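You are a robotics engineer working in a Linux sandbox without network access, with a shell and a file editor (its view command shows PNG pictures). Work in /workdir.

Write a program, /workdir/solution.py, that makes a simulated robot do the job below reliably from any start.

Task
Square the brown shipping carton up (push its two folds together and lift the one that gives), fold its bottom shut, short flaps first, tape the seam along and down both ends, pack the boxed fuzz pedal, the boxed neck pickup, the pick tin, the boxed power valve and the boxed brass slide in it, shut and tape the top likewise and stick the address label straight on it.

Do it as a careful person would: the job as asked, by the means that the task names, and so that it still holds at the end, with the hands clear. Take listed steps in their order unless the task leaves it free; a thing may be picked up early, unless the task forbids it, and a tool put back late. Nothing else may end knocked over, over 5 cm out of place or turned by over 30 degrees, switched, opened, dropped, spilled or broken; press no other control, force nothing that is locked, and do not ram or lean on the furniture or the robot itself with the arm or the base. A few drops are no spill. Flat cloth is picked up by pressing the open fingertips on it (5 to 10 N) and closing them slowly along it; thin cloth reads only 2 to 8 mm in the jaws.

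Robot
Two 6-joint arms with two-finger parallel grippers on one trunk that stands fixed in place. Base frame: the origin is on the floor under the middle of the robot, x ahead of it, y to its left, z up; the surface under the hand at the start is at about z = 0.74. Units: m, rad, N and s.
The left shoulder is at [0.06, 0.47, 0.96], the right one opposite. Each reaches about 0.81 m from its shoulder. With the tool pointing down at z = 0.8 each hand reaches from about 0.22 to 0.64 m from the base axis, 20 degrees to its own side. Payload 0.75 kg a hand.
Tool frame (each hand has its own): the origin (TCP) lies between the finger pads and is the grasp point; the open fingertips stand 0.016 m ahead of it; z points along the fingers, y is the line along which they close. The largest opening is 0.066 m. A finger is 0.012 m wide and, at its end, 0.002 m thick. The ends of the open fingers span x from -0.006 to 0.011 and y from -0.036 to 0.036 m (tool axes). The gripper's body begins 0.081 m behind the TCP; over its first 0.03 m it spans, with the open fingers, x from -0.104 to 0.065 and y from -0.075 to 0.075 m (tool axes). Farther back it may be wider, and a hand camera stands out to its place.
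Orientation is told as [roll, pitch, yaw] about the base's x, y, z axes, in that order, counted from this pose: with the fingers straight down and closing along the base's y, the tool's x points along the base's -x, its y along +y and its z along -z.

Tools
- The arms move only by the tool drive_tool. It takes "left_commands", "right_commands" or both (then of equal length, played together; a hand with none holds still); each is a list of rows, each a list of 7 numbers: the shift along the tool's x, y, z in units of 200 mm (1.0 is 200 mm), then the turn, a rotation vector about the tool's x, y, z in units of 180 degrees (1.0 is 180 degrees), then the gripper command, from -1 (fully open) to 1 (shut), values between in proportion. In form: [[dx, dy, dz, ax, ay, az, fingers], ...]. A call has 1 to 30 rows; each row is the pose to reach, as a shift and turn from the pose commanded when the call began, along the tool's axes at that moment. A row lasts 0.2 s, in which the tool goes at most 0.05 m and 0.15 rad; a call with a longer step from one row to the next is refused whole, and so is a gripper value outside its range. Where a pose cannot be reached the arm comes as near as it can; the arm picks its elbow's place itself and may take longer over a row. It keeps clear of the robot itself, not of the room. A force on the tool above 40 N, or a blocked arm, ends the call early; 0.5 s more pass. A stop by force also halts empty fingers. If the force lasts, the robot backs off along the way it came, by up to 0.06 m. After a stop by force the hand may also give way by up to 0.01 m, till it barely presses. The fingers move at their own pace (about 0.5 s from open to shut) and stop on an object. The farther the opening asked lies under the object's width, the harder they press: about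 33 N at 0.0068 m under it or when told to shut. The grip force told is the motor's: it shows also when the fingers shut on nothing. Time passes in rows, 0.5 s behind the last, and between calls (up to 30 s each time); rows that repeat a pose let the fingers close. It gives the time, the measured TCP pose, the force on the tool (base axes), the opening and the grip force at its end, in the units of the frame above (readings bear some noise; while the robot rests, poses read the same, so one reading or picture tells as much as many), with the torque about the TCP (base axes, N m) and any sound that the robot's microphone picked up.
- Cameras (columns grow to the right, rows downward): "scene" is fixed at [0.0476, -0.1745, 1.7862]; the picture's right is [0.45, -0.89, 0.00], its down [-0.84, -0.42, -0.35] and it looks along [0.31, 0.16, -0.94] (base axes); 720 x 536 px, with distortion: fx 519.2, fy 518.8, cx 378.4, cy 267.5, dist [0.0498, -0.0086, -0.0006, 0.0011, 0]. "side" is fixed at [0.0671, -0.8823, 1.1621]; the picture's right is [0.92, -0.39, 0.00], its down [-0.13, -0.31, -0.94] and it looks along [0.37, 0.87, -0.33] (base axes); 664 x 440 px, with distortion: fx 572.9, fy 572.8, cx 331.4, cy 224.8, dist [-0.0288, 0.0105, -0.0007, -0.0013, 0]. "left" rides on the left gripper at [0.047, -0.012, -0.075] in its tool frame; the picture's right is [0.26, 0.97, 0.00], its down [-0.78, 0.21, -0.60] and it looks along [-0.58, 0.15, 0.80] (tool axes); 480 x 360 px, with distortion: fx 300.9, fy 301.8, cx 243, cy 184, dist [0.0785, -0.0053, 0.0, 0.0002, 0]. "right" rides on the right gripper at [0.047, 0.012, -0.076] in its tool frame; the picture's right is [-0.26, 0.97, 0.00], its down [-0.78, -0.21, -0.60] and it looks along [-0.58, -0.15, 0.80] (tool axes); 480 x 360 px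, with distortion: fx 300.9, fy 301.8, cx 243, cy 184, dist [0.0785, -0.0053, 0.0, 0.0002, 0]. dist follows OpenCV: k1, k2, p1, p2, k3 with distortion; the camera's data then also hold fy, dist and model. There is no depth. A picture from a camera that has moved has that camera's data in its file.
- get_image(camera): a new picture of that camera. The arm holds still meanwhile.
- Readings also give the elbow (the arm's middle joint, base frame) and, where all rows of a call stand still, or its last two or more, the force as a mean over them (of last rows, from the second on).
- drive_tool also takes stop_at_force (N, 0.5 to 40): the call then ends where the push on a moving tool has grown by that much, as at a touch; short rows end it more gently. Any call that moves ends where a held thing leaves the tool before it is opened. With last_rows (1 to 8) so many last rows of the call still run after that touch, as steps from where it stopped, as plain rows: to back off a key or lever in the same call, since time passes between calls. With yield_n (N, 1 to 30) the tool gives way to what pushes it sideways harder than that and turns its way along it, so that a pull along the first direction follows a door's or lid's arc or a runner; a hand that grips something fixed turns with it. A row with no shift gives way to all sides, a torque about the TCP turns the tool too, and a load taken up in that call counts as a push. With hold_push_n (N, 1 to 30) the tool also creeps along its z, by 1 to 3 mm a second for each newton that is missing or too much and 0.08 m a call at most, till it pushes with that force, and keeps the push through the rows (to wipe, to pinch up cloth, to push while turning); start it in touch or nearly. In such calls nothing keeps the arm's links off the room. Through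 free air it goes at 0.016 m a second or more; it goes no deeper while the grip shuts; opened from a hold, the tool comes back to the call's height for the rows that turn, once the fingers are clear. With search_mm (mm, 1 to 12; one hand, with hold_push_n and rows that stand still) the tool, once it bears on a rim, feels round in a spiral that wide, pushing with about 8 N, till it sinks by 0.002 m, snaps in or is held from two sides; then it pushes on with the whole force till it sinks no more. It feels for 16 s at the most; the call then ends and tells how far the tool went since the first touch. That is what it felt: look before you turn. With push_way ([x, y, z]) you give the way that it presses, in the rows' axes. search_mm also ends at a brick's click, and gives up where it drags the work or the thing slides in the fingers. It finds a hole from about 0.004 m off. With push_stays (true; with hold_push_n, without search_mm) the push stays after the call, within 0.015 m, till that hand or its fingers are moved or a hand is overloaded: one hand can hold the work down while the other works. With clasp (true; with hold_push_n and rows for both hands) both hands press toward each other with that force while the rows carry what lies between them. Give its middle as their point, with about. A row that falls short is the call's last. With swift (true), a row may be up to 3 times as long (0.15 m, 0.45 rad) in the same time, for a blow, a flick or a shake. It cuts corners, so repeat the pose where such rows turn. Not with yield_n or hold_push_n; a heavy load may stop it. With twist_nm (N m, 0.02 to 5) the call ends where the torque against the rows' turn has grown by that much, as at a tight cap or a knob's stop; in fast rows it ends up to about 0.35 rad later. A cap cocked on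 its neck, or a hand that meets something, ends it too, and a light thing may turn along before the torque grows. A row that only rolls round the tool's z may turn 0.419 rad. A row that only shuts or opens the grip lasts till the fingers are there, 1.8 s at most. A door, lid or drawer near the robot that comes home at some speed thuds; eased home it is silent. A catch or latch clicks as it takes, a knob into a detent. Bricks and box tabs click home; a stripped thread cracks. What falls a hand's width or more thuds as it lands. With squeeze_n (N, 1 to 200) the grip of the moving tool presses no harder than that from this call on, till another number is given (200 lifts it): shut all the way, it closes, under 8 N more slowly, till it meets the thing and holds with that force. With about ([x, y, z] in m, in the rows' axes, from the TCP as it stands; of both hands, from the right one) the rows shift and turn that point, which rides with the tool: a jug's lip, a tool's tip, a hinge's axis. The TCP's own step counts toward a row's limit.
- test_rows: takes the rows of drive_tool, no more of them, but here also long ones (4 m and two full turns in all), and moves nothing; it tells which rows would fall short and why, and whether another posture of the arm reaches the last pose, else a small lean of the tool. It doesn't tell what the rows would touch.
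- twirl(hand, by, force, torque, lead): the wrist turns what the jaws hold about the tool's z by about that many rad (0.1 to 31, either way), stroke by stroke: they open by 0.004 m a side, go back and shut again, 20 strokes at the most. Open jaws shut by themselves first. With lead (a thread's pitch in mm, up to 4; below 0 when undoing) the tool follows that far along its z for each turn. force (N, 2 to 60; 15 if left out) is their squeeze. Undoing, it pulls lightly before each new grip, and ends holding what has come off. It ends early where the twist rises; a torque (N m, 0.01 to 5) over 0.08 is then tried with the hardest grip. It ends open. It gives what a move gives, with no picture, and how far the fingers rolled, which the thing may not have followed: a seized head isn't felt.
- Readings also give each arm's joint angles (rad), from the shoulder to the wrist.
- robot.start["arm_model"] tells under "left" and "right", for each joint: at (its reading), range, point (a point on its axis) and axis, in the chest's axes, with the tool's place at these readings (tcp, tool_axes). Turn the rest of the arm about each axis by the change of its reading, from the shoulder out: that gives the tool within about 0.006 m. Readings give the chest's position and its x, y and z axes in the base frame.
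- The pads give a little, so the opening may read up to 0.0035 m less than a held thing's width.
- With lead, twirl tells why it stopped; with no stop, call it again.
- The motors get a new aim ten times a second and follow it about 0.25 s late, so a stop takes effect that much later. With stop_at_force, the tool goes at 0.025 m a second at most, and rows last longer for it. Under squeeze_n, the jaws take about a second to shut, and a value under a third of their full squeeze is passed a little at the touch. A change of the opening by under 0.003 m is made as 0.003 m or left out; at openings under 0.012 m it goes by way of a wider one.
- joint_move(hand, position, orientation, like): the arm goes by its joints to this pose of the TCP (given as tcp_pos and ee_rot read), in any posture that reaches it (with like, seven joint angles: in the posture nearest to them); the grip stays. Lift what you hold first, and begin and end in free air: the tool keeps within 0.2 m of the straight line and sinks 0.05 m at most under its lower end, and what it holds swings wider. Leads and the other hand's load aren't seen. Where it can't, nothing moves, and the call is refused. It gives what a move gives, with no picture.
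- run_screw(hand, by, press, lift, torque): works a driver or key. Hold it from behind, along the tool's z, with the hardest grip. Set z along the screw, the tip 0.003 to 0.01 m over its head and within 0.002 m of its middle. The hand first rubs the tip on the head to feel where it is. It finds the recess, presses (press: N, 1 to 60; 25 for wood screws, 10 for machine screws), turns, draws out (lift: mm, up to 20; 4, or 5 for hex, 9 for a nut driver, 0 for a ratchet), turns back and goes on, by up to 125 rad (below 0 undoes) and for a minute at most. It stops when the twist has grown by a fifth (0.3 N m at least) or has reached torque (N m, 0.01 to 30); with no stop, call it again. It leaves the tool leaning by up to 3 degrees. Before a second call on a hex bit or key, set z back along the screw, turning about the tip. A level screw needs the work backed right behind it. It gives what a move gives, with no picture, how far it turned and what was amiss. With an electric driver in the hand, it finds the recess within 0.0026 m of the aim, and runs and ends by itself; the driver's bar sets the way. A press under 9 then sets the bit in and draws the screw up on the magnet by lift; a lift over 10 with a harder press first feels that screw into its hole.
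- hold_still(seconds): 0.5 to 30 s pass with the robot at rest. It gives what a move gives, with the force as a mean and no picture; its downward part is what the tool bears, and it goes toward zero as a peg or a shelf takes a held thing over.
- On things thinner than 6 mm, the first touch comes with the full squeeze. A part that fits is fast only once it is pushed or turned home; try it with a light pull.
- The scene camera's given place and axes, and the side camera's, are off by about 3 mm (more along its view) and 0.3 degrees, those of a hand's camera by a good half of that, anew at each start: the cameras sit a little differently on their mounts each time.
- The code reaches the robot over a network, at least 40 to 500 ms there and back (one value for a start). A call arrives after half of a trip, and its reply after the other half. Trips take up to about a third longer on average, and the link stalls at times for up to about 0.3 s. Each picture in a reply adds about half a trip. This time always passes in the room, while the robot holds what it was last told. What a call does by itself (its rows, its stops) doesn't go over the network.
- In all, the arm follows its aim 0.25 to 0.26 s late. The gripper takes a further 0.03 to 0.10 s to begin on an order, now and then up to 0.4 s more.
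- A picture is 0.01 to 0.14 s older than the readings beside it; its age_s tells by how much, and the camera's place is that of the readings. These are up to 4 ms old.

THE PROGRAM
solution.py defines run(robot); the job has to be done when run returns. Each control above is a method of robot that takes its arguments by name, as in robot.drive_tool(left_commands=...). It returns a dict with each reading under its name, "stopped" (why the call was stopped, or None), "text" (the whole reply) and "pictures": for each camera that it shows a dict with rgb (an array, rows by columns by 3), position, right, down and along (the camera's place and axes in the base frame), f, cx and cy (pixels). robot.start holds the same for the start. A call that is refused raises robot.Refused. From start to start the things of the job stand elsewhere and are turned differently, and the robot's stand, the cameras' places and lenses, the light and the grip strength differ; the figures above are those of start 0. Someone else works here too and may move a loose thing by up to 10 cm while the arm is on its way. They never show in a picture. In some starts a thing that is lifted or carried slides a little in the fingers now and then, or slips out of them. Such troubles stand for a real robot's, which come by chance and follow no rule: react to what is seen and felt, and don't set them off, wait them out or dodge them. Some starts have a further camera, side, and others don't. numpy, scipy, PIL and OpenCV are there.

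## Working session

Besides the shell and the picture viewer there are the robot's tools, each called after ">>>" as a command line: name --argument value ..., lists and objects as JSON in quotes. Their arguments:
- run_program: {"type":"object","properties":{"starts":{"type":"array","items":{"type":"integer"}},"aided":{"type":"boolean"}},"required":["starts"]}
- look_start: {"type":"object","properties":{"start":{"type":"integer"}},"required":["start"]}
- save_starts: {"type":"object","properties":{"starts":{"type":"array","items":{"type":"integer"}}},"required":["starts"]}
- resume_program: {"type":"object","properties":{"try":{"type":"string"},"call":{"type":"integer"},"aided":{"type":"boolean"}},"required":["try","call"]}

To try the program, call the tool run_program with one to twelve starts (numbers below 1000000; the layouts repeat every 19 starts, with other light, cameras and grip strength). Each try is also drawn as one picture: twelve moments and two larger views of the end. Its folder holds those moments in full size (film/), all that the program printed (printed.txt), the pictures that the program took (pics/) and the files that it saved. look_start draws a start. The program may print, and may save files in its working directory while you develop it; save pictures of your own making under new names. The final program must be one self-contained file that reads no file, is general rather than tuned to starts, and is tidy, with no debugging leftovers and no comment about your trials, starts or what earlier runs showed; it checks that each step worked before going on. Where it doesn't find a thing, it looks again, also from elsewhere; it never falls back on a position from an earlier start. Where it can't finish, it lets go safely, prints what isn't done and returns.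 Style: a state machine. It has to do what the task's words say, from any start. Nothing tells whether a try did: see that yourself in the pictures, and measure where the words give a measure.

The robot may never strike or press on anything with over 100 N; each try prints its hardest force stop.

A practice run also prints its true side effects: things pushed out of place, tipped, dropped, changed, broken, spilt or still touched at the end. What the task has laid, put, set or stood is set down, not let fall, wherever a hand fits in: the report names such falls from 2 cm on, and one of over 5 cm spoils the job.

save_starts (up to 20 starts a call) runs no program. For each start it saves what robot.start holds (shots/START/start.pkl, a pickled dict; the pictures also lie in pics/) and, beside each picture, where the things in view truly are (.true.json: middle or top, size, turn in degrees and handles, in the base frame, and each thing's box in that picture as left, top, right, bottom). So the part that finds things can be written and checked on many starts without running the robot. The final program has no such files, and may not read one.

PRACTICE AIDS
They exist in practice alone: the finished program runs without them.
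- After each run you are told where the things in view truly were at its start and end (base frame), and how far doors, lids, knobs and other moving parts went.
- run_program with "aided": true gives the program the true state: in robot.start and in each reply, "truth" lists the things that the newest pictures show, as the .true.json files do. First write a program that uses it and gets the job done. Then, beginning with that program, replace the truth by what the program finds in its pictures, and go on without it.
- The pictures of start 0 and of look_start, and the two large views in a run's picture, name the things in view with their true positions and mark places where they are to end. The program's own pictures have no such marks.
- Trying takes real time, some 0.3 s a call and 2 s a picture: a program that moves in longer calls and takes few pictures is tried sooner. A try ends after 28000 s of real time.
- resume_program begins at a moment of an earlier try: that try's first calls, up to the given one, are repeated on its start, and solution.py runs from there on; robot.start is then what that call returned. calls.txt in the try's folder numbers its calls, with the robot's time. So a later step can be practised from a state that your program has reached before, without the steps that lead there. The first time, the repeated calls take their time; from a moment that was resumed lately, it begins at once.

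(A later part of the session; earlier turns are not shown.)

```bash
cd /workdir && ls && wc -l src/* exp/aid.py
```

```text
an1.py
an2.py
an3.py
an4.py
build.py
cal1.pkl
cal11.pkl
crop.py
dry.py
ed.py
exp
f2.pkl
g2.pkl
kin.py
last.sh
layouts.pkl
lg.sh
lib.py
mont.py
off.py
old
pics
rl.sh
runs
s1.pkl
shots
sm.sh
solution.py
src
start0
t1.pkl
t1.py
t10a.pkl
t10b.pkl
t10c.pkl
t13a.pkl
t13b.pkl
t2.py
t3.py
t4.py
t8a.pkl
tools.py
tp.py
tr.py
u1a.pkl
u1b.pkl
u2a.pkl
u2b.pkl
v
vis.py
   97 src/a_geom.py
  307 src/b_arm.py
   76 src/c_view.py
   89 src/d_calib.py
   19 src/e_things.py
    5 src/f_sight.py
  104 src/g_poses.py
  525 src/h_job.py
    7 src/i_run.py
  131 exp/aid.py
 1360 total
```

```bash
cd /workdir && cat src/h_job.py
```

```text
# ---------------------------------------------------------------- the job

LOOK_ROUND = [(0.34, -0.69, 2.46, 0.05, 1.23, -0.14), (-0.04, -0.39, 2.25, 0.02, 1.01, -1.54),
              (0.36, 0.27, 1.58, 0.19, 1.40, -1.08), (0.69, 0.16, 1.85, -0.58, 0.58, -0.18),
              (0.64, 0.21, 1.73, 0.55, 0.67, 0.37), (0.79, 0.23, 1.62, -0.13, 0.88, 0.36),
              (1.15, -0.07, 2.02, -0.27, 1.49, 1.00), (1.09, -0.05, 1.94, -0.29, 1.02, 2.39),
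              (0.93, -0.33, 2.17, -0.02, 1.04, 1.65)]
TAPING_YAW = 65 * DEG
# The force (N) between the folds at each angle (degrees) of the opening carton.
SQUARING = ((2, 8), (4, 15), (7, 17), (11, 17), (16, 14), (23, 11), (32, 8), (45, 6), (60, 5), (75, 4), (90, 4))
# Where each of the goods goes in the carton: across, along, and on which other one.
PACKING = {"pickup": (-0.026, 0.040, None), "slide": (-0.024, -0.050, None), "pedal": (0.031, 0.025, None),
           "valve": (-0.028, 0.040, "pickup"), "tin": (0.028, 0.025, "pedal")}


def down(**forces):
    return {side: -Z * force for side, force in forces.items()}


class Job:
    """The state machine: each state does one step and returns the next state."""

    def __init__(self, robot):
        self.body = Body(robot)
        self.left, self.right = self.body.left, self.body.right
        self.sight = Sight(self.body)
        self.to_pack, self.taped, self.labelled = list(PACKING), set(), False
        self.tray = self.spots = self.carton = self.expected = self.gun = None

    def expect(self, stance, pose, **shape):
        self.expected = Carton(stance, flat_frame(*pose[:2, 3], LEVELS[stance], yaw_of(pose)), **shape)
        return self.inspect

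    def placed(self, spot, across=0.02, along=0.02, turn=10):
        miss = inv(self.spots[spot]) @ self.carton.pose
        return abs(miss[0, 3]) < across and abs(miss[1, 3]) < along and abs(yaw_of(miss)) < turn * DEG

    def watch(self):
        """Brings both hands up to where their cameras look at the carton from either side."""
        target = np.minimum(self.expected.pose[:3, 3], (0.45, 9, 0.86))
        self.body.swing(*(arm.peering(leaning(arm.sign * Y, 25, arm.sign * X), target, 0.47 - (target[2] - TABLE) / 5)
                          for arm in (self.left, self.right)), openings=dict(left=OPENING, right=OPENING))

    def survey(self):
        """Looks round to calibrate the arms, and lays out the work spots between the tray and the tape gun."""
        body = self.body
        body.swing(*(leaning(Y, 0, Y, (0.27, sign * 0.58, 1.06)) for sign in (1, -1)),
                   openings=dict(left=OPENING, right=OPENING))
        views = [body.look("scene")]
        for angles in LOOK_ROUND:
            body.swing(vec(*angles), vec(*angles))
            views += [body.look(side) for side in SIDES]
        self.agreed = calibrate(body, views)
        self.tray, self.gun = self.sight.tray(views), self.sight.gun(None)
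        x, y = self.tray[:2, 3]
        middle = max(0.38, x - 0.06), np.clip(0, y - 0.375, y - 0.255), TABLE
        self.spots = {"flat": flat_frame(max(0.325, x - 0.09), y - 0.305, TABLE, 0),
                      "bottom": flat_frame(*middle, 0), "taping": flat_frame(*middle, TAPING_YAW),
                      "top": flat_frame(max(0.335, x - 0.11), min(0.06, y - 0.23), TABLE, 0)}
        return self.expect("tube", flat_frame(x, y - 0.325, TABLE, 0), rack=2)

    def inspect(self):
        """Looks at the carton and goes on with the step that it is ready for."""
        self.watch()
        self.carton = self.expected = self.sight.carton(self.expected, self.carton)
        stance, _, rack, (near, far, left, right) = self.carton
        if stance == "tube":
            if rack > 68:
                return self.stand_up
            return self.square if rack > 10 or self.placed("flat", 0.015, 0.005, 3) else self.centre
        if stance == "side":
            return self.set_upright
        if stance in self.taped and min(near, far) > 78:
            if stance == "top":
                return None if self.labelled else self.label
            return self.lay_down if self.placed("bottom") else self.turn_back
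        if min(near, far) > 30:
            return self.tape if self.placed("taping", 0.015, 0.015, 6) else self.turn_to_tape
        if not self.placed(stance) or abs(rack - 90) > 5.5:
            return self.true_up
        if stance == "top" and self.to_pack:
            return self.pack if max(near, far) < -22 else self.spread
        return self.fold_long if near > 36 and min(left, right) > 75 else self.fold_short

    # ------------------------------------------------------------ erecting

    def centre(self):
        """Slides the flat carton to the middle between the tray and the tape gun."""
        body, flat, goal = self.body, self.carton.pose, self.spots["flat"]

        def on_top(carton, lift=0.0):
            return [leaning(sign * Y, 24, Y, apply(carton, (0, sign * 0.115, 0.009 + lift))) for sign in (1, -1)]

        body.swing(*on_top(flat, 0.09), openings=dict(left=0, right=0))
        body.both(on_top(flat, 0.02), free=True)
        body.both(on_top(flat), speed=0.05, rows=4, pushes=down(left=4, right=4))
        body.both(*(on_top(blend(flat, goal, t)) for t in (0.25, 0.5, 0.75, 1)), speed=0.08,
                  pushes=down(left=4, right=4))
        body.both(on_top(goal, 0.02), on_top(goal, 0.09), free=True)
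        return self.expect("tube", goal, rack=2)

    def square(self):
        """Pushes the folds together, lifts the right one, and leans the tube over so that it stays square."""
        body, start = self.body, self.carton.rack if self.carton.rack > 6 else 2
        flat = self.carton.pose @ frame((np.clip(self.gun[0, 3] - 0.042 - self.carton.pose[0, 3], -0.035, 0), 0, 0))
        along, fork = flat[:3, 1], 0.026
        half, rise = LONG + 0.07 * np.cos(start * DEG), 0.14 * np.sin(start * DEG) - 0.005

        def hands(y_left, z_left, y_right, z_right, opening=0.0, lean=22):
            return flat @ at_fold(y_left, z_left, lean), flat @ at_fold(y_right, z_right, -15, opening)

        def apart(by, z):
            return hands(half + by, z, -half - by, z + rise)

        body.swing(*apart(0.01, 0.12), openings=dict(left=0, right=0))
        body.both(apart(0.01, 0.06), free=True)
        body.both(apart(0.01, 0.012), speed=0.1, free=True)
        body.both(apart(0.01, -0.003), speed=0.03)
        low = self.left.tip[2] - TABLE + 0.0025
        high = self.right.tip[2] - TABLE + 0.0078 if start == 2 else rise + 0.005
        body.both(hands(half + 0.01, low + 0.004, -half - 0.01, high + 0.012), speed=0.05, free=True)
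        body.both(hands(half + 0.008, low + 0.003, -half - 0.007, high + 0.008, fork), speed=0.05, free=True,
                  openings=dict(right=fork))
        body.both(hands(half + 0.007, low, -half - 0.006, high, fork), speed=0.02, free=True)
        body.settle(0.0007)
        fork = self.right.opening
        body.both(hands(half - 0.002, low, -half + 0.006, high, fork), speed=0.02)
        y_left = apply(inv(flat), self.left.tip)[1]
        y_right = apply(inv(flat) @ self.right.pose, (0, -fork / 2, TIP))[1]
        for angle, force in SQUARING:
            if angle < start:
                continue
            cos, sin = np.cos(angle * DEG), np.sin(angle * DEG)
            inward, downward = unit(vec(0.2 + 0.14 * cos, 0.14 * sin)) * force
            closed = np.cos(start * DEG) - cos
            body.both(hands(y_left - 0.12 * closed, low + np.interp(angle, (7, 32), (0, 0.004)),
                            y_right + 0.02 * closed, high - rise + 0.14 * sin - 0.005,
                            fork, np.interp(angle, (55, 88), (22, 43))), speed=0.08, rows=3,
                      pushes=dict(left=-along * inward, right=along * inward - Z * downward))
        top = flat @ at_fold(y_right + 0.02 * closed, high - rise + 0.139, 4, fork)
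        body.line(right=top, rows=5, pushes=dict(right=along - Z * 7))
        body.line(left=[shifted(self.left.aim, along * 0.02 + Z * 0.03), shifted(self.left.aim, along * 0.09 + Z * 0.2)],
                  free=True)

        def over(angle):
            hand = turned(top, flat[:3, 0] * (angle - 88) * DEG / 2, apply(top, Z * TIP))
            return shifted(hand, 0.14 * (along * (np.cos(88 * DEG) - np.cos(angle * DEG)) + Z * (np.sin(angle * DEG) - 1)))

        body.line(right=[over(94), over(100)], speed=0.06, pushes=dict(right=along * 2 - Z * 3))
        body.line(right=[over(angle) for angle in range(106, 137, 6)], speed=0.06, pushes=dict(right=along * 2 - Z * 3))
        body.line(right=[shifted(self.right.pose, Z * 0.03 - along * 0.02),
                         shifted(self.right.pose, Z * 0.09 - along * 0.1)], speed=0.05)
        return self.expect("tube", self.carton.pose @ frame((0, y_left - 0.12 * closed - LONG - 0.016, 0)), rack=79)

    def tip_over(self, core, outline, point, opening, roll, turn, goal):
        """Clasps the carton by its ends, gives it a quarter turn about its seam and sets it down at a goal."""
        body = self.body

        def hands(pose, out=0.0, lift=0.0):
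            return [shifted(pose @ hand, Z * lift) for hand in prongs(point, roll, out)]

        def tipped(share):
            pose = blend(core, goal, share) @ frame(axes=rot(Y * turn * DEG * share))
            return shifted(pose, Z * (TABLE - apply(pose, outline)[:, 2].min()))

        def squeeze(pose, force):
            return dict(left=-pose[:3, 1] * force, right=pose[:3, 1] * force)

        body.swing(*(arm.posture(hand, -1) for arm, hand in zip((self.left, self.right), hands(core, 0.09, 0.2))),
                   openings=dict(left=opening, right=opening))
        body.both(hands(core, 0.045, 0.1), free=True)
        body.both(hands(core, 0.022), free=True)
        body.settle()
        body.both(hands(core), speed=0.03, pushes=squeeze(core, 2))
        body.both(hands(core), rows=3, pushes=squeeze(core, 8))
        body.both(*(hands(tipped(share), lift=0.015) for share in np.linspace(0, 1, 7)), pushes=squeeze(goal, 8))
        body.both(hands(tipped(1), lift=-0.002), speed=0.04, pushes=squeeze(goal, 6))
        body.both(hands(tipped(1), 0.02), speed=0.05, free=True)
        body.both(hands(tipped(1), 0.04, 0.03), hands(tipped(1), 0.09, 0.18), free=True)

    def stand_up(self):
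        """Stands the squared tube on its top flaps."""
        core = self.carton.pose @ frame((0, -0.03 / np.tan(self.carton.rack * DEG), WIDE + BOARD))
        outline = [(x * (DEEP + FLAP), 0, z * (WIDE + BOARD)) for x in (1, -1) for z in (1, -1)]
        self.tip_over(core, outline, vec(0, 0, 0.036), OPENING, -45, 90, self.spots["bottom"])
        return self.expect("bottom", self.spots["bottom"], rack=87)

    def lay_down(self):
        """Lays the carton on its side, the taped bottom toward the robot."""
        outline = [(x * (WIDE + BOARD), 0, z) for x in (1, -1) for z in (DEEP + BOARD, -DEEP - FLAP)]
        self.tip_over(self.carton.pose @ frame((0, 0, -DEEP)), outline, vec(0.039, 0, 0), OPENING, 45, -90,
                      self.spots["bottom"])
        return self.expect("side", self.spots["bottom"])

    def set_upright(self):
        outline = [(x, 0, z * (WIDE + BOARD)) for x in (-DEEP - BOARD, DEEP + FLAP) for z in (1, -1)]
        self.tip_over(self.carton.pose @ frame((0, 0, WIDE + BOARD)), outline, vec(0.033, 0, 0.047), 0.044, 60, -90,
                      self.spots["top"])
        return self.expect("top", self.spots["top"])

    def turn(self, spot, diagonal=1, squeeze=0.001):
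        """Brings the standing carton to a spot by two of its upright edges."""
        body, stand = self.body, self.carton.pose
        goal = shifted(self.spots[spot], Z * (stand[2, 3] - TABLE))
        wide = 0.025 + 0.05 * abs(np.cos(self.carton.rack * DEG))
        body.swing(*at_corners(stand, diagonal, wide, 0.07), openings=dict(left=0.04, right=0.04))
        body.both(at_corners(stand, diagonal, wide), free=True)
        body.settle()
        body.both(at_corners(stand, diagonal, -squeeze), speed=0.05)
        body.both(*(at_corners(blend(stand, goal, share), diagonal, -squeeze) for share in np.linspace(0, 1, 9)[1:]),
                  speed=0.12)
        body.both(at_corners(goal, diagonal, 0.02), at_corners(goal, diagonal, 0.02, 0.09), free=True)
        return self.expect(self.carton.stance, goal, flaps=self.carton.flaps)

    def true_up(self):
        """Squares the standing carton by its long diagonal and sets it straight."""
        if self.carton.rack < 87 and abs(yaw_of(self.carton.pose)) < 30 * DEG:
            return self.turn(self.carton.stance, -1, 0.005)
        return self.turn(self.carton.stance)

    def turn_to_tape(self):
        return self.turn("taping")

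    def turn_back(self):
        return self.turn("bottom")

    # ------------------------------------------------------------ closing

    def move(self, left=(), right=(), **options):
        """Takes the hands through poses given in the carton's frame."""
        self.body.line(*([self.carton.pose @ hand for hand in path] or None for path in (left, right)), **options)

    def fold_short(self):
        """Folds the short flaps in, and the near long flap over them to keep them down."""
        body, move, (stance, stand, _, (near, far, *shorts)) = self.body, self.move, self.carton
        most, start = 120 if stance == "bottom" else 105, max(0, min(shorts) - 5)

        def short_flaps(angle, radius, lift=0.0):
            return [stand @ on_short_flap(sign, angle, radius, lift) for sign in (1, -1)]

        body.swing(*(shifted(hand, Z * 0.05) for hand in short_flaps(start, 0.055, 0.08)), openings=dict(left=0, right=0))
        body.both(short_flaps(start, 0.055, 0.03), free=True)
        body.settle()
        body.both(*(short_flaps(angle, 0.055 - angle / 8000) for angle in np.linspace(start, most, 9)), speed=0.08,
                  pushes=down(left=3, right=3))
        move([on_short_flap(1, 90, 0.045, 0.002), on_short_flap(1, 55, 0.05, 0.02)],
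             [on_short_flap(-1, most - 12, 0.042)], speed=0.12, pushes=down(right=3))

        aside, roll = max(0, FLAP * np.sin(-near * DEG) - 0.007), np.clip(near, 0, 30)
        move([shifted(on_short_flap(1, 55, 0.05, 0.02), Y * 0.06), shifted(straddling(roll, 0.05, 0, aside), Y * 0.07),
              straddling(roll, 0.045 - aside / 6, 0, aside)], openings=dict(left=0.03), free=True)
        body.settle(sides=["left"])
        if aside:
            move([straddling(0, 0.048)], speed=0.06)
        move([straddling(roll, -0.007)], speed=0.06, pushes=down(left=4))
        move([straddling(max(roll, 12), -0.007), straddling(max(roll, 25), -0.002)], speed=0.08, rows=3,
             openings=dict(left=[0.02, 0.014]), pushes=down(left=3))
        move([straddling(30, -0.001)], rows=5, openings=dict(left=0), pushes=down(left=3), squeeze_n=20)
        move([straddling(40, -0.001), straddling(52, -0.001)], speed=0.08, pushes=down(left=4))

        move(right=[on_short_flap(-1, 90, 0.042, 0.01), shifted(on_short_flap(-1, 90, 0.042, 0.07), -Y * 0.03),
< truncated lines 264-276 >
...r flap's edge, firmly enough to hold it."""
        self.body.settle(sides=["right"])
        self.move(right=[on_near_flap(angle, 0.003)], speed=0.05)
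        self.move(right=[on_near_flap(angle + 3, -0.002)], rows=4, openings=dict(right=0.014), pushes=down(right=6))
        self.body.bear(self.right, -Z * 6)

    def fold_long(self):
        """Holds the near long flap down and folds the far one in."""
        body, move, (stance, stand, _, (near, far, *_)) = self.body, self.move, self.carton
        across, holding = stand[:3, 0], touching(leaning(Y, 25, Y, (-0.035, 0.045, 0)), Z)
        body.swing(stand @ shifted(holding, (0, 0.07, 0.1)), stand @ on_near_flap(near, 0.06, -0.12),
                   openings=dict(left=0, right=0.032))
        move(right=[on_near_flap(near, 0.035)], free=True)
        self.fork_near_flap(near)
        move(right=[on_near_flap(angle, -0.003) for angle in np.linspace(near, 92, 5)[1:]], speed=0.06,
             pushes=down(right=8))
        move([shifted(holding, Z * 0.04)], free=True)
        body.settle(sides=["left"])
        move([holding], speed=0.06, pushes=down(left=8))
        body.line(right=[shifted(self.right.aim, Z * 0.09), stand @ on_far_flap(far - 8, 0.04),
                         stand @ on_far_flap(far - 8, 0.03)], openings=dict(right=0.05), free=True)
        body.settle(sides=["right"])
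        move(right=[on_far_flap(far - 8)], speed=0.06)
        body.fingers(self.right, 0.028, rows=1)
        for angles, push in ((np.linspace(far, 30, 4), -across * 4), ((45, 60), -across * 3 - Z * 4), ((75, 92), -Z * 8)):
            move(right=[on_far_flap(angle) for angle in angles], speed=0.06, pushes=dict(right=push))
        move([shifted(holding, by) for by in ((-0.01, 0, 0.03), (-0.03, 0, 0.06), (0, 0.1, 0.1))],
             [on_far_flap(60, 0.003), on_far_flap(40, 0.02), on_far_flap(40, 0.06, -0.14)], speed=0.1, free=True)
        return self.expect(stance, stand, flaps=(51, 44, 88, 88))

    def gun_way(self):
        """The hand's poses from the grip, leaning as little as its wrist allows, up to where the gun is in the air."""
        for roll in range(6, 26, 2):
            grip = turned(GUN_GRIP, X * roll * DEG, GUN_GRIP[:3, 3] * (1, 1, 0))
            q = self.right.posture(self.gun @ grip, -1)
            if q is not None and q[3] < 0 and self.right.slack(q) > 0.02:
                way = [self.gun @ gun_on_nose(share) @ grip for share in (0, 0.1, 0.25, 0.4, 0.6, 0.8, 1)]
                return way + [shifted(turned(way[-1], -Z * 10 * DEG, way[-1][:3, 3]), Z * 0.22)]
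        raise Trouble("the tape gun is out of reach")

    def take_gun(self):
        """Grips the handle as deep as the bench allows and tips the gun up over its nose."""
        body, arm = self.body, self.right
        looking = turned(self.gun @ GUN_GRIP, X * 20 * DEG, Z * 0)
        body.swing(right=arm.posture(arm.peering(looking, self.gun[:3, 3], 0.3), -1))
        self.gun = self.sight.gun(self.gun)
        way = self.gun_way()
        body.line(right=way[0] @ frame((0, 0, -0.07)), openings=dict(right=0.04), free=True)
        body.settle(sides=["right"])
        body.line(right=way[0], speed=0.08, free=True)
        body.settle(sides=["right"])
        body.fingers(arm, 0, rows=5, squeeze_n=200)
        arm.carry(2.5, apply(inv(GUN_GRIP), (-0.047, 0, 0)), apply(inv(GUN_GRIP), ROLLER))
        body.line(right=way[1:-1], speed=0.1, holding=True)
        arm.carry(4.5, apply(inv(GUN_GRIP), (0.02, 0, 0)), arm.point)
        body.line(right=way[-1], speed=0.12, holding=True)

    def return_gun(self):
        body, arm, way = self.body, self.right, self.gun_way()
        body.line(right=[way[-1], shifted(way[-2], Z * 0.02)], speed=0.12)
        body.line(right=way[-2], speed=0.05)
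        arm.carry(2.5, apply(inv(GUN_GRIP), (-0.047, 0, 0)), arm.point)
        body.line(right=way[-3::-1], speed=0.1)
        arm.carry()
        body.fingers(arm, 0.04, rows=4)
        body.line(right=[way[0] @ frame((0, 0, -0.05)), shifted(way[2], Z * 0.17)], speed=0.1, free=True)

    def tape(self):
        """Holds the flaps shut and runs the gun up the far end, along the seam and down the near end."""
        body, stand = self.body, self.carton.pose
        along = stand[:3, 1]
        end, top = LONG + 0.0015 + ROLLER_RADIUS, 0.0015 + ROLLER_RADIUS
        astride = stand @ touching(leaning(Y, 42, X, (0, 0.075, 0)), Z)
        beside = stand @ touching(leaning(X, 38, Y, (0.057, 0.02, 0)), Z)
        body.swing(left=[shifted(astride, Z * 0.14 + along * 0.03), shifted(astride, Z * 0.07)],
                   openings=dict(left=OPENING))
        body.settle(sides=["left"])
        body.line(left=[shifted(astride, Z * 0.04), astride], speed=0.06, openings=dict(left=[OPENING, 0.04]),
                  pushes=down(left=8))
        self.take_gun()

        def roll(*places, push=Z * 0, twist=0.0, aside=0.0, speed=0.08, **options):
            body.line(right=[stand @ shifted(taping(roller + Y * twist, *place), X * aside) for place in places],
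                      pushes=dict(right=stand[:3, :3] @ push), holding=True, speed=speed, **options)

        def hover(place):
            roll(place, speed=0.12, free=True)
            body.settle(0.002, sides=["right"])

        def line_up(place):
            """Holds the roller over the seam, and sees from the other hand how far it hangs to the side."""
            hover(place)
            roller[2] -= self.sight.roller(stand, arm.pose @ inv(GUN_GRIP) @ frame(roller - ROLLER))

        def press(place, normal, push, aside=0.0):
            """Rolls to a place on a face, and learns where the roller is from how the hand is held off."""
            face = (stand @ taping(roller, *place) @ inv(GUN_GRIP))[:3, :3].T @ stand[:3, :3] @ normal
            give = np.sign(face[1]) * TWIST
            for _ in range(4):
                twist = give * (arm.opening - shut)
                roll(place, push=push, twist=twist, aside=aside, speed=0.05, rows=2)
                proud = arm.miss @ stand[:3, :3] @ normal
                roller[:2] -= face[:2] * np.clip(proud + face[1] * (give * (arm.opening - shut) - twist), -0.008, 0.008)
                if abs(proud) < 0.002:
                    break

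        def lay(normal, way, *places):
            """Presses the tape on stretch by stretch, harder wherever it is not heard to come off the roll."""
            force, silent = 6, 0
            for place in places:
                body.sounds = []
                for more, on, aside in ((0, 0, 0), (0.7, 0.003, 0), (1, -0.007, 0.008), (1, 0, -0.008), (2, 0.005, 0)):
                    press(np.add(place, (*way[1:] * on, 0, 0)), normal, way - normal * (force + more), aside)
                    if "rip" in body.sounds:
                        force, silent = min(7, force + more), 0
                        roller[2] -= aside
                        break
                else:
                    silent += 1
                if silent > 1:
                    raise Trouble("the tape does not take")

        arm, roller, shut = self.right, ROLLER.copy(), self.right.opening
        ready = stand @ taping(roller, -0.085, 0.05 + LEVELS["bottom"] - stand[2, 3], 86)
        body.line(right=shifted(ready, -stand[:3, 0] * 0.1), speed=0.12, holding=True)
        line_up((-0.085, top + 0.025, 86))
        roll((-0.085, top + 0.02, 86), aside=-0.045)
        press((-0.085, top, 86), Z, -Z * 3, -0.045)
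        roll((-0.085, top + 0.015, 86), (-0.135, top + 0.015, 90), speed=0.12, aside=-0.045)
        hover((-0.135, -0.043, 92))
        lay(-Y, Z, *((-end, z, 86 - 140 * z, 0) for z in (-0.043, -0.023, -0.004)))
        roll((-end - 0.006, -0.004, 86), (-end - 0.006, top + 0.02, 80))
        line_up((-0.094, top + 0.02, 76))
        lay(Z, Y, *((y, top, 76, 0) for y in np.linspace(-0.094, -0.01, 5)))
        body.line(left=shifted(astride, Z * 0.03 + along * 0.02), speed=0.06)
        body.swing(left=[shifted(astride, Z * 0.07 + along * 0.06 + stand[:3, 0] * 0.1),
                         shifted(beside, Z * 0.04 + stand[:3, 0] * 0.03)])
        body.line(left=shifted(beside, Z * 0.015), free=True)
        body.settle(sides=["left"])
        body.line(left=beside, speed=0.05, pushes=down(left=10))
        lay(Z, Y, *((y, top, 76 - 120 * y, 0) for y in np.linspace(0.011, 0.092, 5)))
        roll((0.095, top + 0.012, 62), (end + 0.015, top + 0.012, 40))
        hover((end + 0.015, -0.006, 31, 8))
        lay(Y, -Z, *((end, z, 31 - 50 * z, 8) for z in (-0.006, -0.026, -0.045)))
        roll((0.135, -0.04, 35, 8), (0.15, 0.03, 45), (0.15, 0.1, 55), speed=0.1)
        body.line(left=[shifted(beside, Z * 0.04), shifted(beside, Z * 0.12 + stand[:3, 0] * 0.18)], free=True)
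        roll((0.15, 0.1 + LEVELS["bottom"] - stand[2, 3], 55), speed=0.1)
        self.return_gun()
        self.taped.add(self.carton.stance)
        return self.expect(self.carton.stance, stand, flaps=(90, 90, 90, 90))

    # ------------------------------------------------------------ packing

    def spread(self):
        """Bends the long top flaps outward, so that a hand fits in."""
        body, stand = self.body, self.carton.pose

        def flaps(angle, lift=0.0):
            return [stand @ inside_long_flap(sign, angle, lift) for sign in (1, -1)]

        body.swing(*(shifted(hand, Z * 0.06) for hand in flaps(0, 0.02)), openings=dict(left=0, right=0))
        body.both(flaps(0, 0.02), free=True)
        body.settle()
        body.both(*(flaps(-angle) for angle in np.linspace(0, 80, 7)), speed=0.08, pushes=down(left=3, right=3))
        body.both(flaps(-55), flaps(-30, 0.005), [shifted(hand, Z * 0.08) for hand in flaps(-20, 0.01)], speed=0.1,
                  free=True)
        return self.expect("top", stand, flaps=(-38, -38, 0, 0))

    def pack(self):
        """Takes the next of the goods from the tray and sets it down in the carton."""
        body, arm, stand = self.body, self.left, self.carton.pose
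        name = self.to_pack[0]
        length, width, height = GOODS[name]
        x, y, under = PACKING[name]
        floor = TABLE + 0.006 + (GOODS[under][2] if under else 0)
        place = stand @ frame((x, y, floor + height - LEVELS["top"]))
        grip = leaning(-np.sign(y) * Y, (abs(y) - 0.025) / 0.11 / DEG, np.sign(y) * X, (0, 0, -0.014))
        good = self.sight.good(name, self.tray)
        hands = [good @ flat_frame(0, 0, 0, yaw * DEG) @ grip for yaw in (90, -90)]
        postures = [arm.posture(hand) for hand in hands]
        hand = hands[int(np.argmax([-9 if q is None else min(arm.slack(q), 0.3) - 0.05 * abs(q[5]) for q in postures]))]
        if hand[0, 3] < 0.28 and abs(hand[0, 1]) > 0.7:
            hand = turned(hand, Y * 8 * DEG, apply(hand, Z * TIP))
        wide = min(OPENING, width + 0.018)
        body.swing(left=arm.peering(hand, good[:3, 3], 0.19))
        hand = self.sight.good(name, good, True) @ inv(good) @ hand
        body.line(left=shifted(hand, Z * 0.04), openings=dict(left=wide), free=True)
        body.settle(sides=["left"])
        body.line(left=hand, speed=0.08, free=True)
        body.settle(sides=["left"])
        body.fingers(arm, 0, rows=6, squeeze_n=12)
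        body.line(left=shifted(hand, Z * 0.08), holding=True)
        tilt = np.sign(x) * (0 if under else 9) * DEG
        hand = shifted(place @ frame(axes=rot(-Y * tilt)) @ grip, Z * (0.003 + abs(tilt) * width / 2))
        above = place @ shifted(turned(grip, -X * 8 * DEG, Z * 0), (-x / 2, 0, LEVELS["top"] + FLAP + 0.015 - floor))
        body.swing(left=[shifted(above, Y * 0.2), above])
        body.line(left=shifted(hand, Z * 0.05), holding=True, free=True)
        body.line(left=hand, speed=0.06, holding=True)
        body.fingers(arm, min(OPENING, width + 0.009), rows=4)
        body.line(left=[shifted(hand, Z * 0.05), above], speed=0.1)
        self.to_pack.pop(0)
        return self.inspect

    # ------------------------------------------------------------ labelling

    def label(self):
        """Takes the label from the feeder by its free corner and sticks it on the near flap."""
        body, stand = self.body, self.carton.pose
        x, y = self.tray[:2, 3]
        label = self.sight.label(flat_frame(x - 0.068, y - 0.722, FEEDER_TOP, 0))
        beside = label @ shifted(under_label(0, 0.036), -Y * 0.022)
        body.swing(right=[shifted(beside, Z * 0.13), shifted(beside, Z * 0.05 - Y * 0.04)])
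        label = self.sight.label(label)
        beside = label @ shifted(under_label(0, 0.036), -Y * 0.022)
        body.line(right=[shifted(beside, Z * 0.03), beside], speed=0.06, free=True, openings=dict(right=0.036))
        body.settle(sides=["right"])
        body.line(right=label @ under_label(0, 0.036), speed=0.03)
        body.line(right=[label @ under_label(8, 0.028), label @ under_label(15, 0.02)], speed=0.03, rows=4,
                  openings=dict(right=[0.028, 0.02]))
        body.line(right=label @ under_label(20, 0), rows=5, openings=dict(right=[0]), squeeze_n=200)
        body.line(right=[label @ under_label(42, 0), shifted(label @ under_label(42, 0), Z * 0.1)], speed=0.06,
                  holding=True)
        place = stand @ flat_frame(-0.036, 0, 0.001, -90 * DEG)
        hand = place @ at_label(-0.014, 0.003, 10)
        body.line(right=[shifted(blend(self.right.aim, hand, 0.5), Z * 0.1), shifted(hand, Z * 0.04)], holding=True,
                  free=True)
        body.settle(sides=["right"])
        seen = self.sight.held_label(shifted(place, Z * 0.037))
        hand = place @ inv(flat_frame(*seen[:2, 3], place[2, 3] + 0.04, yaw_of(seen))) @ self.right.aim

        def thumbs(along, lift=0.0):
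            toward = vec(-0.6, 0.8, 0)
            return place @ touching(leaning(toward, 30, np.cross(toward, Z), (along, 0, lift)), Z)

        body.swing(left=[shifted(thumbs(0.015, 0.12), Y * 0.08)], openings=dict(left=0.04))
        body.line(right=shifted(hand, Z * 0.02), speed=0.05, free=True, holding=True)
        body.settle(sides=["right"])
        body.line(right=hand, speed=0.03, holding=True)
        body.line(left=thumbs(0.015, 0.025), free=True)
        body.settle(sides=["left"])
        body.line(left=thumbs(0.015), speed=0.04, pushes=down(left=7))
        body.line(right=shifted(hand, Z * 0.007), rows=4, openings=dict(right=[0.016]))
        body.line(right=shifted(self.right.aim, -place[:3, 1] * 0.035), speed=0.03)
        body.line(right=shifted(self.right.aim, Z * 0.12 - place[:3, 1] * 0.05), free=True)
        for along in (-0.005, -0.025, -0.042, 0.028, 0.042):
            body.line(left=[shifted(self.left.aim, Z * 0.015), thumbs(along, 0.015)], speed=0.08)
            body.line(left=thumbs(along), speed=0.05, rows=3, pushes=down(left=7))
        body.line(left=[shifted(self.left.aim, Z * 0.03), shifted(self.left.aim, Z * 0.1 + Y * 0.08)], speed=0.08)
        self.labelled = True
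        return self.inspect
```

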